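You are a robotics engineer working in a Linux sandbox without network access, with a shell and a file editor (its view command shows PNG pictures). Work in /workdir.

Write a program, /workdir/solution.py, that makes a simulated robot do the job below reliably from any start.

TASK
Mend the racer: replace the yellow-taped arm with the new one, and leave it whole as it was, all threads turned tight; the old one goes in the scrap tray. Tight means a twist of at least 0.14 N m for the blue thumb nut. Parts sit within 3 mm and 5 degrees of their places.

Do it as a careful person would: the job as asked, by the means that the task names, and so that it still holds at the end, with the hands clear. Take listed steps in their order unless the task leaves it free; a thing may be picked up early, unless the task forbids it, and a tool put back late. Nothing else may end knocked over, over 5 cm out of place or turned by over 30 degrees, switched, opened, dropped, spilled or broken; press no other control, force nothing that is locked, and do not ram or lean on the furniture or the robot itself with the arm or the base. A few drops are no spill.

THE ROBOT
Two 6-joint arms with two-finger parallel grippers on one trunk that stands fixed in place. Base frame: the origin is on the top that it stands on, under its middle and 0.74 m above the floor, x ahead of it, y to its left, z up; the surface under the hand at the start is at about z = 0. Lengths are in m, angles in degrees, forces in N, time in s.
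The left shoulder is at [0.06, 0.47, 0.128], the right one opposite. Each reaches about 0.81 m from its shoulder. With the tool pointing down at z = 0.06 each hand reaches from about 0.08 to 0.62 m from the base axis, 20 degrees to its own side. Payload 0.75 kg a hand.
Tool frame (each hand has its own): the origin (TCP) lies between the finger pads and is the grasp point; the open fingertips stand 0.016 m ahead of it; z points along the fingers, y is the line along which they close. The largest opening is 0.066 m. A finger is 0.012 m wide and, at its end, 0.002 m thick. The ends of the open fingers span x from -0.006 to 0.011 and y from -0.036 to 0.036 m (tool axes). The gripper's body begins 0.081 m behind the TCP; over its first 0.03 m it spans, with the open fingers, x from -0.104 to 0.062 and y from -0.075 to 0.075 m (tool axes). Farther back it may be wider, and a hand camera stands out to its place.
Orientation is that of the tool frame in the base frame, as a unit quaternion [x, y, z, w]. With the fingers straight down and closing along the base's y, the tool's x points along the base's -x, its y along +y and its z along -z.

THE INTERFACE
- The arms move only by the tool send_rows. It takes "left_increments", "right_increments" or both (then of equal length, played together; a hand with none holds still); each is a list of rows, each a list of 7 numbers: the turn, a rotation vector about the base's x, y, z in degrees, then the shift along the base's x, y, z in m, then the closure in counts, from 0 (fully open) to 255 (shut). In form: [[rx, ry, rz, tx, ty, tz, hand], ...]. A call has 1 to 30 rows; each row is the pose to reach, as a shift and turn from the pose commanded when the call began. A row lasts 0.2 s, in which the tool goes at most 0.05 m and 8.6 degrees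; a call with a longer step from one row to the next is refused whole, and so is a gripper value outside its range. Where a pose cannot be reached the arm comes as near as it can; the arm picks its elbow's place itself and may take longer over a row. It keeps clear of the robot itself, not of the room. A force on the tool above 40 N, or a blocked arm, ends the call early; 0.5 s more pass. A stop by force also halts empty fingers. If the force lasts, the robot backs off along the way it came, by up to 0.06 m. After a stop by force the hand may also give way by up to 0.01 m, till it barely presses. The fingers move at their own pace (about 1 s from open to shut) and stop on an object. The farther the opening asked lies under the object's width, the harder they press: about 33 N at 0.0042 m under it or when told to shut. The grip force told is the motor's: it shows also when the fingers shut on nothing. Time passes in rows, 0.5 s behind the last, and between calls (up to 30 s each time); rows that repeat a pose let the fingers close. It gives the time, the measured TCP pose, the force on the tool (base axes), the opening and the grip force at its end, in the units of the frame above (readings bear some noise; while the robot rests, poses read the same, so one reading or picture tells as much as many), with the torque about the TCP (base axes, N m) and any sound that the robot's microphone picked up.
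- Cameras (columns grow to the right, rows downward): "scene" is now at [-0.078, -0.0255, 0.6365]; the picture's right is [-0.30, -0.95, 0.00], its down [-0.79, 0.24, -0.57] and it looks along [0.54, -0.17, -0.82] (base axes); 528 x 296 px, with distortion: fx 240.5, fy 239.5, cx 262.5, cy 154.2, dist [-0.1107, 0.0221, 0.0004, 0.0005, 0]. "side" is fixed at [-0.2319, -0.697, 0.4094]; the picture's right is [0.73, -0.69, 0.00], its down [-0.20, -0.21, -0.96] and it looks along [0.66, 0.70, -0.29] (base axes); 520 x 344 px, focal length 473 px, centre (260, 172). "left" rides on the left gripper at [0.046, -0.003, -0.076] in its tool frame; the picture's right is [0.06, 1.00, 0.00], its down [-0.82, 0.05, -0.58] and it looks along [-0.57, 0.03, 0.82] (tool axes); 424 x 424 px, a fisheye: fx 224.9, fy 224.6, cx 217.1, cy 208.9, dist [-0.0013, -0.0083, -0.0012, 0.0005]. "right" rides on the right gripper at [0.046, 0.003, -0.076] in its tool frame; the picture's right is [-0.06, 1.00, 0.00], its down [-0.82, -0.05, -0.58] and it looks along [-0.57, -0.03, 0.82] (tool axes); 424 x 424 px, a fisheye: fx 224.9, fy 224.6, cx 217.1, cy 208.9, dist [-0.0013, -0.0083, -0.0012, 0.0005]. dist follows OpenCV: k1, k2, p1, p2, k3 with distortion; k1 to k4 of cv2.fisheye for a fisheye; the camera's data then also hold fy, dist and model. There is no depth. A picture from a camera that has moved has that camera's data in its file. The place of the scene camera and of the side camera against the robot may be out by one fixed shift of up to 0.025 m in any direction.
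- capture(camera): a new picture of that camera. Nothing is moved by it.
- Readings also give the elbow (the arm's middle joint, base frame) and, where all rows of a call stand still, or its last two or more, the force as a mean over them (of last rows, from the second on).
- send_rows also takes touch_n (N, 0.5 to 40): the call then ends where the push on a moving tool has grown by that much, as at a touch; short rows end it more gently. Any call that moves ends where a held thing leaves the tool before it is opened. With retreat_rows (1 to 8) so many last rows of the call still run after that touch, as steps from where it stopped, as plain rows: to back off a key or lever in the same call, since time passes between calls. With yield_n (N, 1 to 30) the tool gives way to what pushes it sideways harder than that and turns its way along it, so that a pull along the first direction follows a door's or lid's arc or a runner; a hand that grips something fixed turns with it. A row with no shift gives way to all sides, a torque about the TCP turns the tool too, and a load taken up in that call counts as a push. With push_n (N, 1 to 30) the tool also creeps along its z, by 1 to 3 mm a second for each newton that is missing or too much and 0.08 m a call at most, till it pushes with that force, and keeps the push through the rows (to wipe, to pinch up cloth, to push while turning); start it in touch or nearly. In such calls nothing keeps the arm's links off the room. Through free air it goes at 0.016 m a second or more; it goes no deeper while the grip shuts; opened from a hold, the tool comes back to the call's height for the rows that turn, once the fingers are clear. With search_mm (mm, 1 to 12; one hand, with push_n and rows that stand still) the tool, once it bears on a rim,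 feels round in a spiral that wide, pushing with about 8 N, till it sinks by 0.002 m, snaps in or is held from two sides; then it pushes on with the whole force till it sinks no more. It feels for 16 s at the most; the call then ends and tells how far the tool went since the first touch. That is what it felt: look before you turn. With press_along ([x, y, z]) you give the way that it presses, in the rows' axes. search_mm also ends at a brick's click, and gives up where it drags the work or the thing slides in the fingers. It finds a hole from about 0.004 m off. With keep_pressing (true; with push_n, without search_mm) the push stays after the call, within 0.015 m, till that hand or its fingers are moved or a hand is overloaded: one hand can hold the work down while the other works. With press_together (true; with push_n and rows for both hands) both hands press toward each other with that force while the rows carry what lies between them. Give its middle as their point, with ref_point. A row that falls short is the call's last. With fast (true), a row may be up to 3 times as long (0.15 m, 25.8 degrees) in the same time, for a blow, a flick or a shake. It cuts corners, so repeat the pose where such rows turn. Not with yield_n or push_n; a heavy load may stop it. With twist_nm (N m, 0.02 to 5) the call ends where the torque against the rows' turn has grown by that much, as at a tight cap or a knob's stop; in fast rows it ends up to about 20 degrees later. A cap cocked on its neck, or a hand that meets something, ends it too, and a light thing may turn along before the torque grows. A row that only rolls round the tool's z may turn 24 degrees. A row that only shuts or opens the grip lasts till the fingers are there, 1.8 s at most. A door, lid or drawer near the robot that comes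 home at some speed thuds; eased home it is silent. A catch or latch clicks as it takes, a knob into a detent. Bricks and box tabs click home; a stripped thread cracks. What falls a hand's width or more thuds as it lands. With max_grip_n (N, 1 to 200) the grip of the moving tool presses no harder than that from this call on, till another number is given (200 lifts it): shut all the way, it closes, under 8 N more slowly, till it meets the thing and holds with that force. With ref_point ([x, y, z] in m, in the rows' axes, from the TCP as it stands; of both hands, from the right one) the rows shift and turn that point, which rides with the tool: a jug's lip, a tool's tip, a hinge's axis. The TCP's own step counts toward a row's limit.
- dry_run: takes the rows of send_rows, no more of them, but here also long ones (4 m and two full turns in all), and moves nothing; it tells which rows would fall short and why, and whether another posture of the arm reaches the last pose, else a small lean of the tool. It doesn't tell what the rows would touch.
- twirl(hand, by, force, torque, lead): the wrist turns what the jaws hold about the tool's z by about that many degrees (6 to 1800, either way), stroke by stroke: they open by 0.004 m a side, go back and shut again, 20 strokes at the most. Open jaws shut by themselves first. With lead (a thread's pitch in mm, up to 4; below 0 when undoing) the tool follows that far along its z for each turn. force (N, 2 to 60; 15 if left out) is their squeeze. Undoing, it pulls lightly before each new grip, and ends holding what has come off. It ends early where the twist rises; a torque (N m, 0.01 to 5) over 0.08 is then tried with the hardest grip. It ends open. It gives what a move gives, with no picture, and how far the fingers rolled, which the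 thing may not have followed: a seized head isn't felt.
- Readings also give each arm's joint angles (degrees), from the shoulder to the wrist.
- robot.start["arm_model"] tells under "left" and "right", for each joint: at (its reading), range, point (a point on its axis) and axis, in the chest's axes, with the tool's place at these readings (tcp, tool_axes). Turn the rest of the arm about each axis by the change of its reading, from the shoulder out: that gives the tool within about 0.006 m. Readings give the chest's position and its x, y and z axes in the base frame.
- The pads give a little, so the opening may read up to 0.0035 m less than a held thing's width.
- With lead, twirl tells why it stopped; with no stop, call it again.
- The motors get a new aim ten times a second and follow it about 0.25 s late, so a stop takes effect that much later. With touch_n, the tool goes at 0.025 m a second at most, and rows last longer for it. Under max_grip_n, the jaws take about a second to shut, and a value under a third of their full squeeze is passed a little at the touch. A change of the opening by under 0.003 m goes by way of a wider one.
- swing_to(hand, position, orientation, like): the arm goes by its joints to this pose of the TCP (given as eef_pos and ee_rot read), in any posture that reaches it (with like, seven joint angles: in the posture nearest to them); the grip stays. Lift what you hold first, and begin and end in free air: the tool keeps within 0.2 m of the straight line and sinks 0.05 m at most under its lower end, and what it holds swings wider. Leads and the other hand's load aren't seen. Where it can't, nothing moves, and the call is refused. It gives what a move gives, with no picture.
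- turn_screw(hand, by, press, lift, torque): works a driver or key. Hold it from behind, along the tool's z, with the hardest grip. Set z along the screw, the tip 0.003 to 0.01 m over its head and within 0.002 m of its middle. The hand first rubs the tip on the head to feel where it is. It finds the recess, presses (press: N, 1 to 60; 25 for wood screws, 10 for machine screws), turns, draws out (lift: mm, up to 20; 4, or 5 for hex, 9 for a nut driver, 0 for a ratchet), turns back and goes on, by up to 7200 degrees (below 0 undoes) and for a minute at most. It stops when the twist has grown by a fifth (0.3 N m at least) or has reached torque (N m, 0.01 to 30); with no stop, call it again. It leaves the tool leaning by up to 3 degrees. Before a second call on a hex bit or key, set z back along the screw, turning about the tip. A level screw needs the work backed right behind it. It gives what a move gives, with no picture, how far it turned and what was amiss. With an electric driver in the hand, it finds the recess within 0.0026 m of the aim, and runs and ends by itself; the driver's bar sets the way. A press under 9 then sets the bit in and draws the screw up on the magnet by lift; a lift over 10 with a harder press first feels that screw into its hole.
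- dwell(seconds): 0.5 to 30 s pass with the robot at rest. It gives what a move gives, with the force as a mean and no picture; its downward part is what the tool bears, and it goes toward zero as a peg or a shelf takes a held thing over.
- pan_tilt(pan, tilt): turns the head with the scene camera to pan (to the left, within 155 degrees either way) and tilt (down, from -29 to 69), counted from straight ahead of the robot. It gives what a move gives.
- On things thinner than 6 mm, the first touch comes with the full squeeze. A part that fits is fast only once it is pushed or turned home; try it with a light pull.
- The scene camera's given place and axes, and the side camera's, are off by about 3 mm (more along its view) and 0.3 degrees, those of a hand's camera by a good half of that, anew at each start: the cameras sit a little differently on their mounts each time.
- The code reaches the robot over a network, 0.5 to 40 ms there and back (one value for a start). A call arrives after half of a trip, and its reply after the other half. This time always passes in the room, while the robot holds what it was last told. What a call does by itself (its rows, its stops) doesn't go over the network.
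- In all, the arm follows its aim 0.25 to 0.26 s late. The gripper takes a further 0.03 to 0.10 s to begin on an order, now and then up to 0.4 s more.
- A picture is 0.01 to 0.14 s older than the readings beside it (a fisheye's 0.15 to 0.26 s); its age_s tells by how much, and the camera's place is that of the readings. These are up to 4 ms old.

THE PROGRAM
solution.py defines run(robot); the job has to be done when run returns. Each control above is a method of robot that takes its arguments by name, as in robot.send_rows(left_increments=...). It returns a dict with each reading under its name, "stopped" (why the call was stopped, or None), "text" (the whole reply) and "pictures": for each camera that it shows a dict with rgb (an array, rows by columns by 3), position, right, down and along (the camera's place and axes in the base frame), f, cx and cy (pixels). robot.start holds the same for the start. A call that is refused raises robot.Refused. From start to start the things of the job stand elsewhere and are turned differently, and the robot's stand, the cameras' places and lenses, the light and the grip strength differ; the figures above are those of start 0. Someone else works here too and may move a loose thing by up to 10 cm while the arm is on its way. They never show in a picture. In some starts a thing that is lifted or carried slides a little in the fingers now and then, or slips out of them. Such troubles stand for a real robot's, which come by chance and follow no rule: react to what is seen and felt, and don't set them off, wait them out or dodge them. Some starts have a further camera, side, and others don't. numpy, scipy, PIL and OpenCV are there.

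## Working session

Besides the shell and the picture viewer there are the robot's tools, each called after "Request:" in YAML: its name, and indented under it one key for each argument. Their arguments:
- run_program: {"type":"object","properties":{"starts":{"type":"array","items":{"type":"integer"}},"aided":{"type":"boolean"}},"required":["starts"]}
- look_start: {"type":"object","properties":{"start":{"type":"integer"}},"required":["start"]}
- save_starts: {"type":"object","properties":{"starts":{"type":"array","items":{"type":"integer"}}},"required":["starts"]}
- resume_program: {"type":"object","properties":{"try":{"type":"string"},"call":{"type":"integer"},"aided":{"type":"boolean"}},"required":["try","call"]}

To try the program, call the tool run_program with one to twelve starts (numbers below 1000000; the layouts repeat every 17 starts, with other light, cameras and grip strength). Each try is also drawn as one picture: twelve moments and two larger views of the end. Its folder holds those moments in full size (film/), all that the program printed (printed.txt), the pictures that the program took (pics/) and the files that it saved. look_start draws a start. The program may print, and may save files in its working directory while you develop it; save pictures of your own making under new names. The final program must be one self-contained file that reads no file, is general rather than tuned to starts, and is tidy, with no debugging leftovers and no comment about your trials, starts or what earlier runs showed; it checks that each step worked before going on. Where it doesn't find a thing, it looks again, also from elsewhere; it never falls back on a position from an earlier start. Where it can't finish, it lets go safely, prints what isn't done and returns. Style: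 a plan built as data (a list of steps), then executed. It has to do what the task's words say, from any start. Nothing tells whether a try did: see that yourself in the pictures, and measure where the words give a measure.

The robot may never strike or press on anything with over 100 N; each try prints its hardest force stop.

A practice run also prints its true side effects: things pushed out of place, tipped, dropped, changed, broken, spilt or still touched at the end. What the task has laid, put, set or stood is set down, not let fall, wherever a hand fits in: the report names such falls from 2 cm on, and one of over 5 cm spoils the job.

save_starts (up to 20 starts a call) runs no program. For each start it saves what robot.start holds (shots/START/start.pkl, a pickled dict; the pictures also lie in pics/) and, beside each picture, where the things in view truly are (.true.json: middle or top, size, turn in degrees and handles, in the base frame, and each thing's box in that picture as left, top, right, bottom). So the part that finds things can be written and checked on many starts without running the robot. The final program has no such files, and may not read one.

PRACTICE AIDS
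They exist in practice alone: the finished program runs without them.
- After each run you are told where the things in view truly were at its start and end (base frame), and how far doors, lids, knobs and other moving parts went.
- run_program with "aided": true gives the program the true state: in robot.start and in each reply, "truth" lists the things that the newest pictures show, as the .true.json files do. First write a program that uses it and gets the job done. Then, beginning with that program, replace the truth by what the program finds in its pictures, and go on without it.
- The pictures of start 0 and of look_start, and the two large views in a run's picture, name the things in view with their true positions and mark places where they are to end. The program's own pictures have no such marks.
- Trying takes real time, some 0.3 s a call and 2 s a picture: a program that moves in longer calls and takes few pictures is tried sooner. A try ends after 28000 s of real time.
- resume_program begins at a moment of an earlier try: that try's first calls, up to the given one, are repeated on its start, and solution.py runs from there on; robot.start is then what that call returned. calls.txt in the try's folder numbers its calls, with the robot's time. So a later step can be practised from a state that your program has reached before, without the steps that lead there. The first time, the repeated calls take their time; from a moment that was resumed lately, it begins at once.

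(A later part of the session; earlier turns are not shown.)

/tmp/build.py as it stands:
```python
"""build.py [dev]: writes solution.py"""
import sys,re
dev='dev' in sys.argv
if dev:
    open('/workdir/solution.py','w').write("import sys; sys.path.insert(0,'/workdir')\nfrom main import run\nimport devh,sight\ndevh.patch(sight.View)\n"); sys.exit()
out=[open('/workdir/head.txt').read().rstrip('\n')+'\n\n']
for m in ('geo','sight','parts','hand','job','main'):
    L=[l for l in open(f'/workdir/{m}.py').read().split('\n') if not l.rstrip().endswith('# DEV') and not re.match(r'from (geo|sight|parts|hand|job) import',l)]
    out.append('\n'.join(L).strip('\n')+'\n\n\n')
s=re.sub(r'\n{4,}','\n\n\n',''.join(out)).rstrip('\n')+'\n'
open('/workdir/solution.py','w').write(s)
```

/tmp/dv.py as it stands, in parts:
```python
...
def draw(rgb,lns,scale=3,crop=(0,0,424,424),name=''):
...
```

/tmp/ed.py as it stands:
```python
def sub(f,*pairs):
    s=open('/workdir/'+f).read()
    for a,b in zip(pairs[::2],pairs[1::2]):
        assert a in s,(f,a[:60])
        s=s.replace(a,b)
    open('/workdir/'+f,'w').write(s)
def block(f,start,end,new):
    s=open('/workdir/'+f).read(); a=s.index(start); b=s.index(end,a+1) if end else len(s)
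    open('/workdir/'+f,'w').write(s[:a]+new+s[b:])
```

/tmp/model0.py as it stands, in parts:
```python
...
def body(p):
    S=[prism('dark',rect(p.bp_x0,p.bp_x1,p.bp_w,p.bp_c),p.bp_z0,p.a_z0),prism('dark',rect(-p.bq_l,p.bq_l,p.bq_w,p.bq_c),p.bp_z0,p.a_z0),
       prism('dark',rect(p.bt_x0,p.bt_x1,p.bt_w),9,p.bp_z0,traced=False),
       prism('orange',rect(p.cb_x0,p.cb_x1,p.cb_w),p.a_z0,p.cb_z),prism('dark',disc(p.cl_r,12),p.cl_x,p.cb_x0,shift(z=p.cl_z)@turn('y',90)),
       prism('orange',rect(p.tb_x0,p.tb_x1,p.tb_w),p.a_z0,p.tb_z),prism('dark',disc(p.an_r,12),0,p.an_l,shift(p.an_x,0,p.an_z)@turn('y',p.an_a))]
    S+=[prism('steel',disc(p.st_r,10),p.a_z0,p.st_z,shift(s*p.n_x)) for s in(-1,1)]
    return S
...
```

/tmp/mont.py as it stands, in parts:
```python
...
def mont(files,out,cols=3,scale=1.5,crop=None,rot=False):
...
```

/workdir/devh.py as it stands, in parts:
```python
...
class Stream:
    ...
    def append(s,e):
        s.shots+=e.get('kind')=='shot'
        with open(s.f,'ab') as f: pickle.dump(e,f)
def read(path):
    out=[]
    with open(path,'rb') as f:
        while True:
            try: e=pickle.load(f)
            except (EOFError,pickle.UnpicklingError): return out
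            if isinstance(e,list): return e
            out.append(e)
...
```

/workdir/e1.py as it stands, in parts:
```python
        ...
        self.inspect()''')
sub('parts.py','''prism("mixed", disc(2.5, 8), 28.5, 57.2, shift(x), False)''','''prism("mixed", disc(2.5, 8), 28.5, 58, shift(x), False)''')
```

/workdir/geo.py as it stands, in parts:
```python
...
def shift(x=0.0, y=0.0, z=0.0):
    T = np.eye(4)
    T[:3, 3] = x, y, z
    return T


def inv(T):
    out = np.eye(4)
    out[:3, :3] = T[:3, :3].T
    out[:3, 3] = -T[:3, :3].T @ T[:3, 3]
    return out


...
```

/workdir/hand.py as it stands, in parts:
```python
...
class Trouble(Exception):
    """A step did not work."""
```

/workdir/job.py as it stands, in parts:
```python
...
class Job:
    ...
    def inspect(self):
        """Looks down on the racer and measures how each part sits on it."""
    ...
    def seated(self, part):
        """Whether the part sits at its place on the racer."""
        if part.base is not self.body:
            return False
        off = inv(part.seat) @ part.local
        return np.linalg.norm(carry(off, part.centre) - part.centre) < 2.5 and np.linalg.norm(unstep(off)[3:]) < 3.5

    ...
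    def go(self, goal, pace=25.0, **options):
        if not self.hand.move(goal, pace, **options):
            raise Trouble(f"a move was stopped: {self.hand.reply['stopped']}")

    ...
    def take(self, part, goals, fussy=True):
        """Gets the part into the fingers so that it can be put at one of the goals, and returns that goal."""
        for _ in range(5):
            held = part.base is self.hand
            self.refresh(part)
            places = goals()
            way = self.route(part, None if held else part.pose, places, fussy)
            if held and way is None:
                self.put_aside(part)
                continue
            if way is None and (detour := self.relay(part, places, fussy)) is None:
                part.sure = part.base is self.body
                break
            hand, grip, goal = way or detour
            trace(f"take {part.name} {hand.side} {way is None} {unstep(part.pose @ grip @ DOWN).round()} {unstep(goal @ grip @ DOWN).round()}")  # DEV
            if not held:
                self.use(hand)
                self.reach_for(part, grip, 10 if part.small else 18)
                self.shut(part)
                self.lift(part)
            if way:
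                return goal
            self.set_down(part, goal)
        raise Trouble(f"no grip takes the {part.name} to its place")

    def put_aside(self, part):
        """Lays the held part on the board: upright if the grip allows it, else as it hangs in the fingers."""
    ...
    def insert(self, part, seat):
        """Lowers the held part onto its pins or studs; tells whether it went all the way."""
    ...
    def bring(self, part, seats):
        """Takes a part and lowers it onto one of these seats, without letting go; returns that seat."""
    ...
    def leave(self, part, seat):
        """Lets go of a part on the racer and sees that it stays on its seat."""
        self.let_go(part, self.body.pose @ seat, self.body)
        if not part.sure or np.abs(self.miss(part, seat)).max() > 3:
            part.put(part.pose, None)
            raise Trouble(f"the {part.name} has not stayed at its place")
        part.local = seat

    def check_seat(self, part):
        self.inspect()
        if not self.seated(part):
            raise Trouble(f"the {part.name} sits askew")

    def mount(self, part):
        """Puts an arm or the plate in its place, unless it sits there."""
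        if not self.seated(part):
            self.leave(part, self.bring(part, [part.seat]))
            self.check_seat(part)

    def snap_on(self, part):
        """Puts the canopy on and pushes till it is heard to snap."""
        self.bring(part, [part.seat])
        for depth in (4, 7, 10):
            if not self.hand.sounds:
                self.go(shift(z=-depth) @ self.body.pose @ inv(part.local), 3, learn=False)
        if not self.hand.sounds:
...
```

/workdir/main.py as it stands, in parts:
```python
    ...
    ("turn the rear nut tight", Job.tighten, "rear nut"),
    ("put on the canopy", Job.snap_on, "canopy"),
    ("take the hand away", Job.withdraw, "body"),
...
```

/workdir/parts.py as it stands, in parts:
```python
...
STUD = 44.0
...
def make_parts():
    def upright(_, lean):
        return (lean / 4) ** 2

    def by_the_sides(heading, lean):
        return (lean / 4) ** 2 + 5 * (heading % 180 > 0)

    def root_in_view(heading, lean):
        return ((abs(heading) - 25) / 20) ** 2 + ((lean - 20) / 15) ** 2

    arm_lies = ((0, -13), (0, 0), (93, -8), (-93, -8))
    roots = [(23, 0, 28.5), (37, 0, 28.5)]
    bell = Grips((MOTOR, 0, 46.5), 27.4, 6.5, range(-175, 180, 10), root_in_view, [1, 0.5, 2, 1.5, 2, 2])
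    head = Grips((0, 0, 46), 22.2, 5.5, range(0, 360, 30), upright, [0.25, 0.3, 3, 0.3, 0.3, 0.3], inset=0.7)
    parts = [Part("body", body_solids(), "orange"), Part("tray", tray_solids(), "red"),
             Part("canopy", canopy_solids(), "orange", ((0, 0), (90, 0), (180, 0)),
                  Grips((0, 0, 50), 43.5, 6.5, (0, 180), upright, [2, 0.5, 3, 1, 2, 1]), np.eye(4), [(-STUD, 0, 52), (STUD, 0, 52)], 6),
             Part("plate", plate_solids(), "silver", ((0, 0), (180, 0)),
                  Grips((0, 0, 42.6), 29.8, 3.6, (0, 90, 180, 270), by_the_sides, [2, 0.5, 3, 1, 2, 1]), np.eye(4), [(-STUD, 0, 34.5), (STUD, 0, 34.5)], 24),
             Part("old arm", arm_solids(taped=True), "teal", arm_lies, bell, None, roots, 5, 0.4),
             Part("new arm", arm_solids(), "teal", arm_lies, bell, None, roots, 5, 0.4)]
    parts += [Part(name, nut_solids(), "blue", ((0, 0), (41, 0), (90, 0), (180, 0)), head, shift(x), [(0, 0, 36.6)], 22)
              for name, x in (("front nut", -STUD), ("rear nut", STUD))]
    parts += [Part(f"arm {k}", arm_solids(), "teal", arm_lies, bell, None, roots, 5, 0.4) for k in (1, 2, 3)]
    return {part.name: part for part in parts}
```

Request:
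run_program:
  starts: [0,5]
  aided: true

```text
start 0: the program ran to its end; ended at 170 s after 139 calls; force stops 0; side effects: none; picture: runs/030_start0/film.png
truly, at the start (base frame, m): arm middle [0.377, -0.172, 0.038], turned -45.0 degrees; arm middle [0.377, -0.077, 0.038], turned 45.0 degrees; arm middle [0.283, -0.078, 0.038], turned 135.0 degrees; arm middle [0.386, -0.367, 0.03], turned 39.0 degrees; silver clamp plate middle [0.33, -0.125, 0.041], turned -90.0 degrees; orange canopy middle [0.33, -0.125, 0.051], turned -90.0 degrees; yellow-taped arm middle [0.283, -0.172, 0.038], turned -135.0 degrees; scrap top [0.42, 0.08, 0.013], turned -90.0 degrees; scrap tray middle [0.42, 0.08, 0.023], turned -90.0 degrees; racer body middle [0.334, -0.125, 0.034], turned -90.0 degrees; green repair board middle [0.33, -0.125, 0.014], turned -90.0 degrees; racer leaflet middle [0.608, -0.134, 0.133], turned -91.0 degrees; landing pad middle [0.366, 0.37, 0.001], its own corners [[0.208, 0.537, 0.001], [0.205, 0.21, 0.001], [0.535, 0.212, 0.001], [0.425, 0.393, 0.001]], 88% lying open; grey wire reel middle [0.699, 0.265, 0.377], turned 90.0 degrees
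truly, at the end (base frame, m): arm middle [0.377, -0.173, 0.038], turned -45.0 degrees; arm middle [0.377, -0.078, 0.038], turned 45.0 degrees; arm middle [0.282, -0.078, 0.038], turned 135.0 degrees; arm middle [0.386, -0.367, 0.03], turned 39.0 degrees; silver clamp plate middle [0.33, -0.125, 0.041], turned -90.0 degrees; blue thumb nut middle [0.286, -0.125, 0.044], turned -90.0 degrees; blue thumb nut middle [0.374, -0.125, 0.044], turned -90.0 degrees; orange canopy middle [0.271, 0.026, 0.023], turned -90.0 degrees; yellow-taped arm middle [0.282, -0.173, 0.038], turned -135.0 degrees; scrap top [0.42, 0.08, 0.013], turned -90.0 degrees; landing pad middle [0.366, 0.37, 0.001], its own corners [[0.208, 0.537, 0.001], [0.205, 0.21, 0.001], [0.535, 0.212, 0.001], [0.425, 0.393, 0.001]], 88% lying open; racer body middle [0.334, -0.125, 0.034], turned -90.0 degrees; green repair board middle [0.33, -0.125, 0.014], turned -90.0 degrees; scrap tray middle [0.42, 0.08, 0.023], turned -90.0 degrees
The racer is mended.

start 5: the program ran to its end; ended at 173 s after 143 calls; force stops 0; side effects: none; picture: runs/030_start5/film.png
truly, at the start (base frame, m): arm middle [0.377, -0.172, 0.038], turned -45.0 degrees; arm middle [0.377, -0.078, 0.038], turned 45.0 degrees; arm middle [0.283, -0.078, 0.038], turned 135.0 degrees; arm middle [0.343, -0.398, 0.027], turned 86.0 degrees; silver clamp plate middle [0.33, -0.125, 0.041], turned -90.0 degrees; orange canopy middle [0.33, -0.125, 0.051], turned -90.0 degrees; yellow-taped arm middle [0.283, -0.172, 0.038], turned -135.0 degrees; scrap top [0.42, 0.08, 0.013], turned -90.0 degrees; racer body middle [0.334, -0.125, 0.034], turned -90.0 degrees; green repair board middle [0.33, -0.125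, 0.014], turned -90.0 degrees; scrap tray middle [0.42, 0.08, 0.023], turned -90.0 degrees; racer leaflet middle [0.596, -0.209, 0.133], turned -94.0 degrees; landing pad middle [0.366, 0.37, 0.001], its own corners [[0.209, 0.537, 0.001], [0.205, 0.21, 0.001], [0.535, 0.212, 0.001], [0.425, 0.393, 0.001]], 88% lying open
truly, at the end (base frame, m): arm middle [0.377, -0.173, 0.038], turned -45.0 degrees; arm middle [0.377, -0.078, 0.038], turned 45.0 degrees; arm middle [0.282, -0.078, 0.038], turned 135.0 degrees; arm middle [0.343, -0.398, 0.027], turned 86.0 degrees; silver clamp plate middle [0.329, -0.125, 0.041], turned -90.0 degrees; blue thumb nut middle [0.285, -0.125, 0.044], turned -90.0 degrees; blue thumb nut middle [0.373, -0.125, 0.044], turned -90.0 degrees; orange canopy middle [0.276, 0.034, 0.023], turned -90.0 degrees; yellow-taped arm middle [0.282, -0.173, 0.038], turned -135.0 degrees; scrap top [0.42, 0.08, 0.013], turned -90.0 degrees; landing pad middle [0.366, 0.37, 0.001], its own corners [[0.209, 0.537, 0.001], [0.205, 0.21, 0.001], [0.535, 0.212, 0.001], [0.425, 0.393, 0.001]], 88% lying open; racer body middle [0.334, -0.125, 0.034], turned -90.0 degrees; green repair board middle [0.33, -0.125, 0.014], turned -90.0 degrees; racer leaflet middle [0.596, -0.209, 0.133], turned -94.0 degrees; scrap tray middle [0.42, 0.08, 0.023], turned -90.0 degrees
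The racer is mended.
```

```bash
cd /workdir; grep -h "EXP\|TROUBLE" runs/030_*/trace.txt | cut -c12-330
```

```text
 EXP -1 0: -0.6,0.0,-0.4 z2.7,1.9 f-1 | -0.2,0.4,0.0 z2.6,2.0 f1 | 0.1,0.5,0.1 z1.5,1.1 f2 | -0.1,0.3,-0.0 z0.4,-0.1 f6['snap']
 EXP 0.5 0: -0.1,-0.3,-0.2 z2.4,1.7 f-2 | 0.2,0.2,0.2 z2.2,1.8 f2 | 0.1,0.2,0.2 z0.8,0.4 f1['snap']
 EXP -2.5 0: -0.1,0.4,-0.1 z0.5,0.0 f-4['snap']
 EXP -1 1.3: -0.5,-0.1,0.1 z1.7,1.8 f-0 | -0.1,0.2,0.4 z1.6,1.7 f1 | -0.2,0.2,0.2 z0.3,0.4 f2['snap']
 EXP -1 -1.3: -0.6,-0.3,-0.4 z4.0,3.3 f2 | -0.2,-0.4,-0.3 z3.8,3.2 f1 | 0.3,-0.0,0.1 z1.6,1.0 f3 | -0.1,0.2,0.3 z0.4,-0.1 f6['snap']
 EXP 0 0: -0.3,0.1,0.2 z1.8,1.1 f0 | -0.0,0.4,0.3 z1.8,1.0 f2 | 0.1,0.4,0.4 z1.5,0.9 f3 | 0.0,0.3,0.2 z0.5,-0.2 f8['snap']
 EXP -1 0: -0.6,-0.2,-0.1 z2.6,2.2 f-0 | -0.2,0.3,0.4 z2.5,2.2 f0 | -0.1,0.4,0.4 z1.5,1.2 f3 | -0.2,0.2,0.1 z0.3,0.1 f8['snap']
 EXP 0.5 0: 0.0,-0.2,-0.4 z3.6,2.7 f-1 | 0.3,0.2,0.0 z3.4,2.7 f0 | 0.2,0.4,0.2 z2.2,1.5 f2 | 0.2,0.5,0.3 z1.4,0.7 f3['snap'] | -0.1,0.3,0.0 z0.6,-0.1 f12['snap']
 EXP -2.5 0: -0.5,0.0,-0.1 z3.8,3.5 f0 | -0.1,0.6,0.4 z3.6,3.4 f2 | -0.0,0.6,0.4 z1.3,1.2 f2 | -0.0,0.4,0.1 z0.8,0.3 f5['snap']
 EXP -1 1.3: -0.1,0.6,0.4 z1.5,0.8 f1 | -0.0,0.7,0.4 z1.6,0.8 f2 | -0.0,0.4,0.0 z0.6,-0.0 f5['snap']
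 EXP -1 -1.3: -0.4,-0.2,-0.2 z4.0,3.3 f0 | -0.3,-0.1,-0.1 z3.0,2.4 f1 | -0.0,0.3,0.2 z1.8,1.6 f1 | -0.1,0.1,0.1 z0.4,0.1 f7['snap']
 EXP 0 0: -0.5,-0.3,-0.2 z4.1,3.4 f-0 | 0.0,0.4,0.4 z3.9,3.5 f1 | 0.1,0.2,0.2 z2.8,2.3 f1 | 0.2,0.3,0.2 z1.0,0.5 f3['snap']
```

```bash
cd /workdir && python3 - <<'EOF'
from dv import *
ims=[]
for r,ns in (('029_start0',(748,784)),('029_start5',(768,)),('029_start8',(786,788)),('030_start0',(50,))):
    S=[e for e in read(f'runs/{r}/log.pkl') if e['kind']=='shot']
    for n in ns:
        s=[s for s in S if s['n']>=n][0]
        ims.append(draw(255*(s['pic']['rgb']/255)**.7,[],1.7,(70,60,370,300),f"{r} {s['n']}"))
        print(r,n,[(t['name'][:8],t['centre'],t['yaw'],t['tilt']) for t in s['truth'] if 'canopy' in t['name'] or 'body' in t['name']],s['o']['right_finger_gap'],np.round(s['o']['right_eef_pos'],4))
mont(ims,'v/a.png',3,1)
EOF
```

```text
029_start0 748 [('orange c', [0.331, -0.126, 0.054], -88.0, 4), ('racer bo', [0.335, -0.124, 0.034], -91.0, 0)] 0.0421 [ 0.33 -0.12  0.07]
029_start0 784 [('orange c', [0.332, -0.124, 0.056], -87.0, 1), ('racer bo', [0.335, -0.124, 0.034], -91.0, 0)] 0.0421 [ 0.33 -0.12  0.07]
029_start5 768 [('orange c', [0.33, -0.125, 0.053], -89.0, 3), ('racer bo', [0.334, -0.125, 0.034], -91.0, 0)] 0.0423 [ 0.33 -0.12  0.06]
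029_start8 786 [('orange c', [0.332, -0.174, 0.056], -90.0, 1), ('racer bo', [0.334, -0.175, 0.034], -91.0, 0)] 0.0419 [ 0.34 -0.18  0.07]
029_start8 788 [('orange c', [0.33, -0.175, 0.051], -90.0, 0), ('racer bo', [0.335, -0.175, 0.034], -91.0, 0)] 0.0419 [ 0.34 -0.18  0.06]
030_start0 50 [('orange c', [0.33, -0.125, 0.05], -90.0, 0), ('racer bo', [0.334, -0.125, 0.034], -90.0, 0)] 0.0422 [ 0.33 -0.12  0.06]
```

View /workdir/v/a.png

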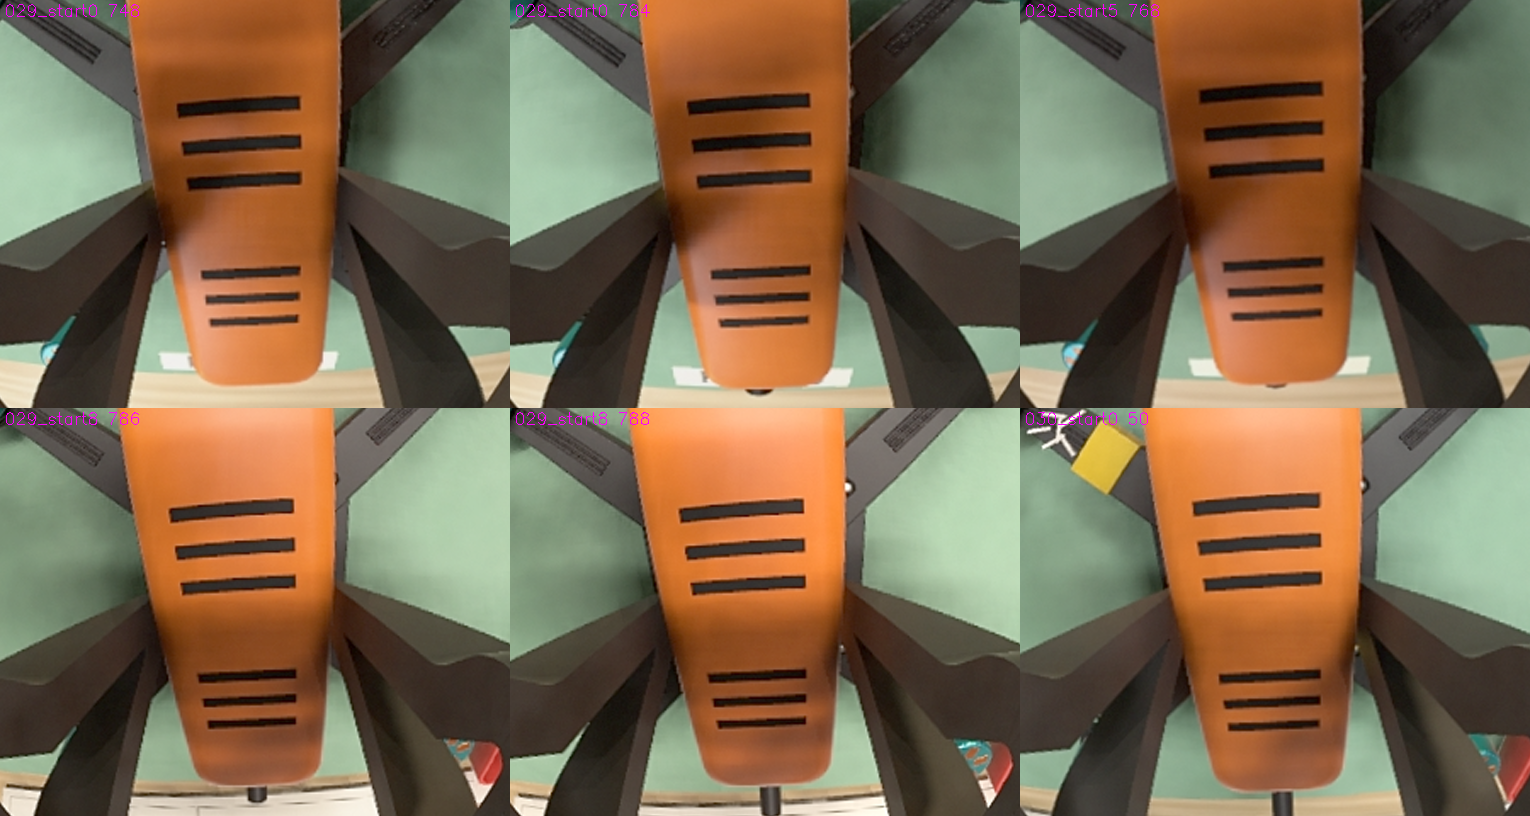

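```bash
cd /workdir && cat > /tmp/e6.py <<'EOF'
import sys,re; sys.path.insert(0,'/workdir')
from ed import *
sub('parts.py',"(STUD, 0, 52)], 6)","(STUD, 0, 52)], 6, 1.2)")
sub('job.py',"""        self.put_aside(part)
        raise Trouble(f"the {part.name} does not go onto its place")""","""        self.put_aside(part)
        self.inspect()
        raise Trouble(f"the {part.name} does not go onto its place")""",
"""        self.bring(part, [part.seat])
        for depth in (4, 7, 10):
            if not self.hand.sounds:
                self.go(shift(z=-depth) @ self.body.pose @ inv(part.local), 3, learn=False)
        if not self.hand.sounds:
            raise Trouble(f"the {part.name} does not snap on")
        self.leave(part, part.seat)
        self.check_seat(part)
""","""        if not self.seated(part):
            self.bring(part, [part.seat])
            for depth in (4, 7, 10, 13):
                if "snap" not in self.hand.sounds:
                    self.go(shift(z=-depth) @ self.body.pose @ inv(part.local), 3, learn=False)
            if "snap" not in self.hand.sounds:
                raise Trouble(f"the {part.name} does not snap on")
            self.leave(part, part.seat)
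        self.check_seat(part)
""")
sub('main.py',"""    ("put on the canopy",""","""    ("see that the clamp plate still sits right", Job.check_seat, "plate"),
    ("put on the canopy",""")
EOF
python3 /tmp/e6.py; python3 build.py dev; python3 -c "import solution"
```

```text
(no output)
```

Request:
run_program:
  starts: [0,3,6,7,11,12,14,16]
  aided: true

```text
start 0: the program ran to its end; ended at 1158 s after 767 calls; force stops 0; side effects: none; picture: runs/031_start0/film.png
truly, at the start (base frame, m): arm middle [0.377, -0.172, 0.038], turned -45.0 degrees; arm middle [0.377, -0.077, 0.038], turned 45.0 degrees; arm middle [0.283, -0.078, 0.038], turned 135.0 degrees; arm middle [0.386, -0.367, 0.03], turned 39.0 degrees; silver clamp plate middle [0.33, -0.125, 0.041], turned -90.0 degrees; orange canopy middle [0.33, -0.125, 0.051], turned -90.0 degrees; yellow-taped arm middle [0.283, -0.172, 0.038], turned -135.0 degrees; scrap top [0.42, 0.08, 0.013], turned -90.0 degrees; scrap tray middle [0.42, 0.08, 0.023], turned -90.0 degrees; racer body middle [0.334, -0.125, 0.034], turned -90.0 degrees; green repair board middle [0.33, -0.125, 0.014], turned -90.0 degrees; racer leaflet middle [0.608, -0.134, 0.133], turned -91.0 degrees; landing pad middle [0.366, 0.37, 0.001], its own corners [[0.208, 0.537, 0.001], [0.205, 0.21, 0.001], [0.535, 0.212, 0.001], [0.425, 0.393, 0.001]], 88% lying open; grey wire reel middle [0.699, 0.265, 0.377], turned 90.0 degrees
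truly, at the end (base frame, m): arm middle [0.38, -0.169, 0.038], turned -42.0 degrees; arm middle [0.378, -0.074, 0.038], turned 48.0 degrees; arm middle [0.284, -0.075, 0.038], turned 135.0 degrees; arm middle [0.284, -0.17, 0.038], turned -134.0 degrees; silver clamp plate middle [0.331, -0.123, 0.041], turned -91.0 degrees; orange canopy middle [0.331, -0.122, 0.051], turned -91.0 degrees; yellow-taped arm middle [0.422, 0.071, 0.034], turned -99.0 degrees; scrap top [0.422, 0.083, 0.013], turned -90.0 degrees; landing pad middle [0.366, 0.37, 0.001], its own corners [[0.208, 0.537, 0.001], [0.205, 0.21, 0.001], [0.535, 0.212, 0.001], [0.425, 0.393, 0.001]], 88% lying open; racer body middle [0.335, -0.122, 0.034], turned -91.0 degrees; green repair board middle [0.332, -0.122, 0.014], turned -90.0 degrees; scrap tray middle [0.422, 0.083, 0.023], turned -90.0 degrees
The racer is mended.

start 3: the program ran to its end; ended at 1121 s after 741 calls; force stops 0; side effects: none; picture: runs/031_start3/film.png
truly, at the start (base frame, m): arm middle [0.377, -0.172, 0.038], turned -45.0 degrees; arm middle [0.377, -0.078, 0.038], turned 45.0 degrees; arm middle [0.283, -0.078, 0.038], turned 135.0 degrees; arm middle [0.368, -0.371, 0.03], turned -168.0 degrees; silver clamp plate middle [0.33, -0.125, 0.041], turned -90.0 degrees; orange canopy middle [0.33, -0.125, 0.051], turned -90.0 degrees; yellow-taped arm middle [0.283, -0.172, 0.038], turned -135.0 degrees; scrap top [0.42, 0.08, 0.013], turned -90.0 degrees; racer body middle [0.334, -0.125, 0.034], turned -90.0 degrees; scrap tray middle [0.42, 0.08, 0.023], turned -90.0 degrees; green repair board middle [0.33, -0.125, 0.014], turned -90.0 degrees; racer leaflet middle [0.594, -0.112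, 0.133], turned -90.0 degrees; blue wire reel middle [0.699, -0.485, 0.377], turned 90.0 degrees; landing pad middle [0.366, 0.37, 0.001], its own corners [[0.209, 0.537, 0.001], [0.205, 0.21, 0.001], [0.535, 0.212, 0.001], [0.425, 0.393, 0.001]], 88% lying open
truly, at the end (base frame, m): arm middle [0.378, -0.171, 0.038], turned -42.0 degrees; arm middle [0.375, -0.077, 0.038], turned 48.0 degrees; arm middle [0.283, -0.077, 0.038], turned 134.0 degrees; arm middle [0.282, -0.172, 0.038], turned -135.0 degrees; silver clamp plate middle [0.329, -0.126, 0.041], turned -91.0 degrees; orange canopy middle [0.329, -0.125, 0.051], turned -90.0 degrees; yellow-taped arm middle [0.421, 0.068, 0.034], turned -98.0 degrees; scrap top [0.42, 0.08, 0.013], turned -90.0 degrees; landing pad middle [0.366, 0.37, 0.001], its own corners [[0.209, 0.537, 0.001], [0.205, 0.21, 0.001], [0.535, 0.212, 0.001], [0.425, 0.393, 0.001]], 88% lying open; racer body middle [0.333, -0.125, 0.034], turned -91.0 degrees; green repair board middle [0.33, -0.125, 0.014], turned -90.0 degrees; scrap tray middle [0.42, 0.08, 0.023], turned -90.0 degrees
The racer is mended.

start 6: the program ran to its end; ended at 1139 s after 762 calls; force stops 0; side effects: none; picture: runs/031_start6/film.png
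truly, at the start (base frame, m): arm middle [0.377, -0.172, 0.038], turned -45.0 degrees; arm middle [0.377, -0.077, 0.038], turned 45.0 degrees; arm middle [0.283, -0.078, 0.038], turned 135.0 degrees; arm middle [0.338, -0.339, 0.03], turned 171.0 degrees; silver clamp plate middle [0.33, -0.125, 0.041], turned -90.0 degrees; orange canopy middle [0.33, -0.125, 0.051], turned -90.0 degrees; yellow-taped arm middle [0.283, -0.172, 0.038], turned -135.0 degrees; scrap top [0.42, 0.08, 0.013], turned -90.0 degrees; scrap tray middle [0.42, 0.08, 0.023], turned -90.0 degrees; racer body middle [0.334, -0.125, 0.034], turned -90.0 degrees; green repair board middle [0.33, -0.125, 0.014], turned -90.0 degrees; racer leaflet middle [0.613, -0.08, 0.133], turned -91.0 degrees; landing pad middle [0.366, 0.37, 0.001], its own corners [[0.208, 0.537, 0.001], [0.205, 0.21, 0.001], [0.535, 0.212, 0.001], [0.425, 0.393, 0.001]], 88% lying open; grey wire reel middle [0.699, 0.265, 0.377], turned 90.0 degrees
truly, at the end (base frame, m): arm middle [0.373, -0.176, 0.038], turned -42.0 degrees; arm middle [0.37, -0.081, 0.038], turned 48.0 degrees; arm middle [0.277, -0.082, 0.038], turned 135.0 degrees; arm middle [0.277, -0.177, 0.038], turned -135.0 degrees; silver clamp plate middle [0.324, -0.13, 0.041], turned -91.0 degrees; blue thumb nut middle [0.28, -0.129, 0.043], turned 47.0 degrees; blue thumb nut middle [0.368, -0.13, 0.044], turned 166.0 degrees; orange canopy middle [0.272, 0.018, 0.023], turned -91.0 degrees; yellow-taped arm middle [0.417, 0.064, 0.034], turned -99.0 degrees; scrap top [0.416, 0.075, 0.013], turned -91.0 degrees; landing pad middle [0.366, 0.37, 0.001], its own corners [[0.208, 0.537, 0.001], [0.205, 0.21, 0.001], [0.535, 0.212, 0.001], [0.425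, 0.393, 0.001]], 88% lying open; racer body middle [0.328, -0.13, 0.034], turned -91.0 degrees; green repair board middle [0.324, -0.129, 0.014], turned -90.0 degrees; scrap tray middle [0.416, 0.075, 0.023], turned -91.0 degrees
Could not see that the clamp plate still sits right: the racer is not seen well.
Not done: see that the clamp plate still sits right; put on the canopy

start 7: the program ran to its end; ended at 1152 s after 761 calls; force stops 0; side effects: none; picture: runs/031_start7/film.png
truly, at the start (base frame, m): arm middle [0.377, -0.072, 0.038], turned -45.0 degrees; arm middle [0.377, 0.023, 0.038], turned 45.0 degrees; arm middle [0.283, 0.022, 0.038], turned 135.0 degrees; arm middle [0.235, -0.264, 0.03], turned 61.0 degrees; silver clamp plate middle [0.33, -0.025, 0.041], turned -90.0 degrees; orange canopy middle [0.33, -0.025, 0.051], turned -90.0 degrees; yellow-taped arm middle [0.283, -0.072, 0.038], turned -135.0 degrees; scrap top [0.42, 0.18, 0.013], turned -90.0 degrees; scrap tray middle [0.42, 0.18, 0.023], turned -90.0 degrees; racer body middle [0.334, -0.025, 0.034], turned -90.0 degrees; green repair board middle [0.33, -0.025, 0.014], turned -90.0 degrees; racer leaflet middle [0.605, 0.029, 0.133], turned -88.0 degrees; landing pad middle [0.366, 0.47, 0.001], its own corners [[0.208, 0.637, 0.001], [0.205, 0.31, 0.001], [0.535, 0.312, 0.001], [0.425, 0.493, 0.001]], 88% lying open
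truly, at the end (base frame, m): arm middle [0.378, -0.072, 0.038], turned -42.0 degrees; arm middle [0.376, 0.023, 0.038], turned 48.0 degrees; arm middle [0.283, 0.023, 0.038], turned 134.0 degrees; arm middle [0.282, -0.072, 0.038], turned -136.0 degrees; silver clamp plate middle [0.329, -0.026, 0.041], turned -91.0 degrees; blue thumb nut middle [0.286, -0.025, 0.043], turned 56.0 degrees; orange canopy middle [0.33, -0.025, 0.051], turned -90.0 degrees; yellow-taped arm middle [0.42, 0.178, 0.034], turned -103.0 degrees; scrap top [0.42, 0.18, 0.013], turned -90.0 degrees; landing pad middle [0.366, 0.47, 0.001], its own corners [[0.208, 0.637, 0.001], [0.205, 0.31, 0.001], [0.535, 0.312, 0.001], [0.425, 0.493, 0.001]], 88% lying open; scrap tray middle [0.42, 0.18, 0.023], turned -90.0 degrees
The racer is mended.

start 11: the program ran to its end; ended at 1100 s after 741 calls; force stops 0; side effects: none; picture: runs/031_start11/film.png
truly, at the start (base frame, m): arm middle [0.377, -0.122, 0.038], turned -45.0 degrees; arm middle [0.377, -0.027, 0.038], turned 45.0 degrees; arm middle [0.283, -0.028, 0.038], turned 135.0 degrees; arm middle [0.376, -0.32, 0.03], turned -57.0 degrees; silver clamp plate middle [0.33, -0.075, 0.041], turned -90.0 degrees; orange canopy middle [0.33, -0.075, 0.051], turned -90.0 degrees; yellow-taped arm middle [0.283, -0.122, 0.038], turned -135.0 degrees; scrap top [0.42, 0.13, 0.013], turned -90.0 degrees; scrap tray middle [0.42, 0.13, 0.023], turned -90.0 degrees; racer body middle [0.334, -0.075, 0.034], turned -90.0 degrees; racer leaflet middle [0.609, -0.174, 0.133], turned -89.0 degrees; green repair board middle [0.33, -0.075, 0.014], turned -90.0 degrees; landing pad middle [0.366, 0.42, 0.001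], its own corners [[0.208, 0.587, 0.001], [0.205, 0.26, 0.001], [0.535, 0.262, 0.001], [0.425, 0.443, 0.001]], 88% lying open; blue wire reel middle [0.699, -0.435, 0.377], turned 90.0 degrees; white wire reel middle [0.699, -0.525, 0.377], turned 90.0 degrees; grey wire reel middle [0.699, 0.315, 0.377], turned 90.0 degrees
truly, at the end (base frame, m): arm middle [0.378, -0.121, 0.038], turned -42.0 degrees; arm middle [0.376, -0.026, 0.038], turned 48.0 degrees; arm middle [0.283, -0.027, 0.038], turned 134.0 degrees; arm middle [0.282, -0.122, 0.038], turned -136.0 degrees; silver clamp plate middle [0.329, -0.075, 0.041], turned -91.0 degrees; orange canopy middle [0.329, -0.075, 0.051], turned -90.0 degrees; yellow-taped arm middle [0.418, 0.118, 0.034], turned -98.0 degrees; scrap top [0.42, 0.13, 0.013], turned -90.0 degrees; landing pad middle [0.366, 0.42, 0.001], its own corners [[0.208, 0.587, 0.001], [0.205, 0.26, 0.001], [0.535, 0.262, 0.001], [0.425, 0.443, 0.001]], 88% lying open; scrap tray middle [0.42, 0.13, 0.023], turned -90.0 degrees; racer body middle [0.334, -0.075, 0.034], turned -91.0 degrees; green repair board middle [0.33, -0.075, 0.014], turned -90.0 degrees
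The racer is mended.

start 12: the program ran to its end; ended at 1156 s after 759 calls; force stops 0; side effects: none; picture: runs/031_start12/film.png
truly, at the start (base frame, m): arm middle [0.377, -0.172, 0.038], turned -45.0 degrees; arm middle [0.377, -0.077, 0.038], turned 45.0 degrees; arm middle [0.283, -0.078, 0.038], turned 135.0 degrees; arm middle [0.346, -0.393, 0.03], turned 144.0 degrees; silver clamp plate middle [0.33, -0.125, 0.041], turned -90.0 degrees; orange canopy middle [0.33, -0.125, 0.051], turned -90.0 degrees; yellow-taped arm middle [0.283, -0.172, 0.038], turned -135.0 degrees; scrap top [0.42, 0.08, 0.013], turned -90.0 degrees; scrap tray middle [0.42, 0.08, 0.023], turned -90.0 degrees; racer body middle [0.334, -0.125, 0.034], turned -90.0 degrees; green repair board middle [0.33, -0.125, 0.014], turned -90.0 degrees; racer leaflet middle [0.599, -0.16, 0.133], turned -93.0 degrees; landing pad middle [0.366, 0.37, 0.001], its own corners [[0.208, 0.537, 0.001], [0.205, 0.21, 0.001], [0.535, 0.212, 0.001], [0.425, 0.393, 0.001]], 88% lying open; blue wire reel middle [0.699, -0.485, 0.377], turned 90.0 degrees
truly, at the end (base frame, m): arm middle [0.379, -0.171, 0.038], turned -42.0 degrees; arm middle [0.376, -0.076, 0.038], turned 48.0 degrees; arm middle [0.283, -0.077, 0.038], turned 134.0 degrees; arm middle [0.283, -0.172, 0.038], turned -134.0 degrees; silver clamp plate middle [0.33, -0.126, 0.041], turned -91.0 degrees; orange canopy middle [0.33, -0.125, 0.051], turned -90.0 degrees; yellow-taped arm middle [0.42, 0.068, 0.034], turned -99.0 degrees; scrap top [0.42, 0.08, 0.013], turned -90.0 degrees; landing pad middle [0.366, 0.37, 0.001], its own corners [[0.208, 0.537, 0.001], [0.205, 0.21, 0.001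], [0.535, 0.212, 0.001], [0.425, 0.393, 0.001]], 88% lying open; racer body middle [0.334, -0.125, 0.034], turned -91.0 degrees; green repair board middle [0.33, -0.125, 0.014], turned -90.0 degrees; scrap tray middle [0.42, 0.08, 0.023], turned -90.0 degrees
The racer is mended.

start 14: the program ran to its end; ended at 1351 s after 882 calls; force stops 0; side effects: none; picture: runs/031_start14/film.png
truly, at the start (base frame, m): arm middle [0.377, -0.022, 0.038], turned -45.0 degrees; arm middle [0.377, 0.073, 0.038], turned 45.0 degrees; arm middle [0.283, 0.072, 0.038], turned 135.0 degrees; arm middle [0.379, -0.155, 0.03], turned 95.0 degrees; silver clamp plate middle [0.33, 0.025, 0.041], turned -90.0 degrees; orange canopy middle [0.33, 0.025, 0.051], turned -90.0 degrees; yellow-taped arm middle [0.283, -0.022, 0.038], turned -135.0 degrees; scrap top [0.42, 0.23, 0.013], turned -90.0 degrees; scrap tray middle [0.42, 0.23, 0.023], turned -90.0 degrees; racer body middle [0.334, 0.025, 0.034], turned -90.0 degrees; green repair board middle [0.33, 0.025, 0.014], turned -90.0 degrees; racer leaflet middle [0.608, 0.08, 0.133], turned -89.0 degrees; landing pad middle [0.366, 0.52, 0.001], its own corners [[0.208, 0.687, 0.001], [0.205, 0.36, 0.001], [0.535, 0.362, 0.001], [0.425, 0.543, 0.001]], 88% lying open; grey wire reel middle [0.699, 0.415, 0.377], turned 90.0 degrees
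truly, at the end (base frame, m): arm middle [0.376, -0.023, 0.038], turned -47.0 degrees; arm middle [0.378, 0.071, 0.038], turned 43.0 degrees; arm middle [0.283, 0.072, 0.038], turned 137.0 degrees; arm middle [0.283, -0.022, 0.038], turned -135.0 degrees; silver clamp plate middle [0.33, 0.024, 0.041], turned -91.0 degrees; blue thumb nut middle [0.286, 0.026, 0.043], turned -66.0 degrees; blue thumb nut middle [0.374, 0.025, 0.043], turned 138.0 degrees; orange canopy middle [0.33, 0.025, 0.051], turned -91.0 degrees; yellow-taped arm middle [0.422, 0.231, 0.034], turned -90.0 degrees; scrap top [0.42, 0.23, 0.013], turned -90.0 degrees; landing pad middle [0.366, 0.52, 0.001], its own corners [[0.208, 0.687, 0.001], [0.205, 0.36, 0.001], [0.535, 0.362, 0.001], [0.425, 0.543, 0.001]], 88% lying open; scrap tray middle [0.42, 0.23, 0.023], turned -90.0 degrees
The racer is mended.

start 16: the program ran to its end; ended at 1149 s after 728 calls; force stops 0; side effects: none; picture: runs/031_start16/film.png
truly, at the start (base frame, m): arm middle [0.377, -0.022, 0.038], turned -45.0 degrees; arm middle [0.377, 0.072, 0.038], turned 45.0 degrees; arm middle [0.283, 0.072, 0.038], turned 135.0 degrees; arm middle [0.313, -0.186, 0.03], turned 146.0 degrees; silver clamp plate middle [0.33, 0.025, 0.041], turned -90.0 degrees; orange canopy middle [0.33, 0.025, 0.051], turned -90.0 degrees; yellow-taped arm middle [0.283, -0.022, 0.038], turned -135.0 degrees; scrap top [0.42, 0.23, 0.013], turned -90.0 degrees; racer body middle [0.334, 0.025, 0.034], turned -90.0 degrees; green repair board middle [0.33, 0.025, 0.014], turned -90.0 degrees; scrap tray middle [0.42, 0.23, 0.023], turned -90.0 degrees; racer leaflet middle [0.605, 0.085, 0.133], turned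 -90.0 degrees; landing pad middle [0.366, 0.52, 0.001], its own corners [[0.209, 0.687, 0.001], [0.205, 0.36, 0.001], [0.535, 0.362, 0.001], [0.425, 0.543, 0.001]], 88% lying open
truly, at the end (base frame, m): arm middle [0.377, -0.023, 0.038], turned -46.0 degrees; arm middle [0.379, 0.072, 0.038], turned 44.0 degrees; arm middle [0.283, 0.073, 0.038], turned 135.0 degrees; arm middle [0.283, -0.022, 0.038], turned -134.0 degrees; silver clamp plate middle [0.33, 0.025, 0.041], turned -91.0 degrees; blue thumb nut middle [0.286, 0.026, 0.043], turned 137.0 degrees; blue thumb nut middle [0.374, 0.025, 0.043], turned -145.0 degrees; orange canopy middle [0.33, 0.026, 0.051], turned -91.0 degrees; yellow-taped arm middle [0.42, 0.23, 0.034], turned -91.0 degrees; scrap top [0.42, 0.23, 0.013], turned -90.0 degrees; landing pad middle [0.366, 0.52, 0.001], its own corners [[0.209, 0.687, 0.001], [0.205, 0.36, 0.001], [0.535, 0.362, 0.001], [0.425, 0.543, 0.001]], 88% lying open; scrap tray middle [0.42, 0.23, 0.023], turned -90.0 degrees; racer body middle [0.335, 0.025, 0.034], turned -91.0 degrees
The racer is mended.
```

```bash
cd /workdir && ls && wc -l geo.py sight.py parts.py hand.py job.py main.py && ./sm.sh 031
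```

```text
P1.json
V.pkl
__pycache__
ba.py
build.py
devh.py
dump.py
dv.py
e1.py
e2.py
ed.py
exphead.py
fake.py
geo.py
hand.py
head.txt
job.py
kin0.py
lib0.py
main.py
model0.py
mont.py
moves.py
parts.py
pics
rect.py
runs
seg.sh
shots
sight.py
sl.py
sm.sh
sol_dev.py
solution.py
start0
sysid.py
t1.py
t10.py
t11.py
t12.py
t13.py
t14.py
t15.py
t16.py
t2.py
t3.py
t4.py
t5.py
t6.py
t7.py
t8.py
t9.py
tf.py
tp.py
tr.sh
trk0.py
tt.py
v
  167 geo.py
  215 sight.py
  170 parts.py
  196 hand.py
  723 job.py
   53 main.py
 1524 total
## 031_start0
286 put on the clamp plate: the plate is not where it was
639 ! ['stopped in row 3 (right hand): the held thing left the tool; the commanded pose is now the measured one']
756 ! ['heard: snap']
767 cpu 84
## 031_start11
275 put in the new arm: the new arm has slid in the fingers
727 ! ['heard: snap']
741 cpu 78
## 031_start12
267 put in the new arm: the new arm has slid in the fingers
748 ! ['heard: snap']
759 cpu 89
## 031_start14
362 ! ['stopped in row 8 (left hand): the held thing left the tool; the commanded pose is now the measured one']
362 set the front nut on its stud: a move was stopped: stopped in row 8 (left hand): the held thing left the tool;
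871 ! ['heard: snap']
882 cpu 122
## 031_start16
718 ! ['heard: snap']
728 cpu 102
## 031_start3
730 ! ['heard: snap']
741 cpu 82
## 031_start6
253 put in the new arm: the new arm has slid in the fingers x2
627 ! ['stopped in row 3 (right hand): the held thing left the tool; the commanded pose is now the measured one']
636 turn the rear nut tight: the fingers did not close on the rear nut
670 ! ['stopped in row 3 (right hand): the held thing left the tool; the commanded pose is now the measured one'] x2
715 see that the clamp plate still sits right: the racer is not seen well x6
762 cpu 92
## 031_start7
750 ! ['heard: snap']
761 cpu 86
```

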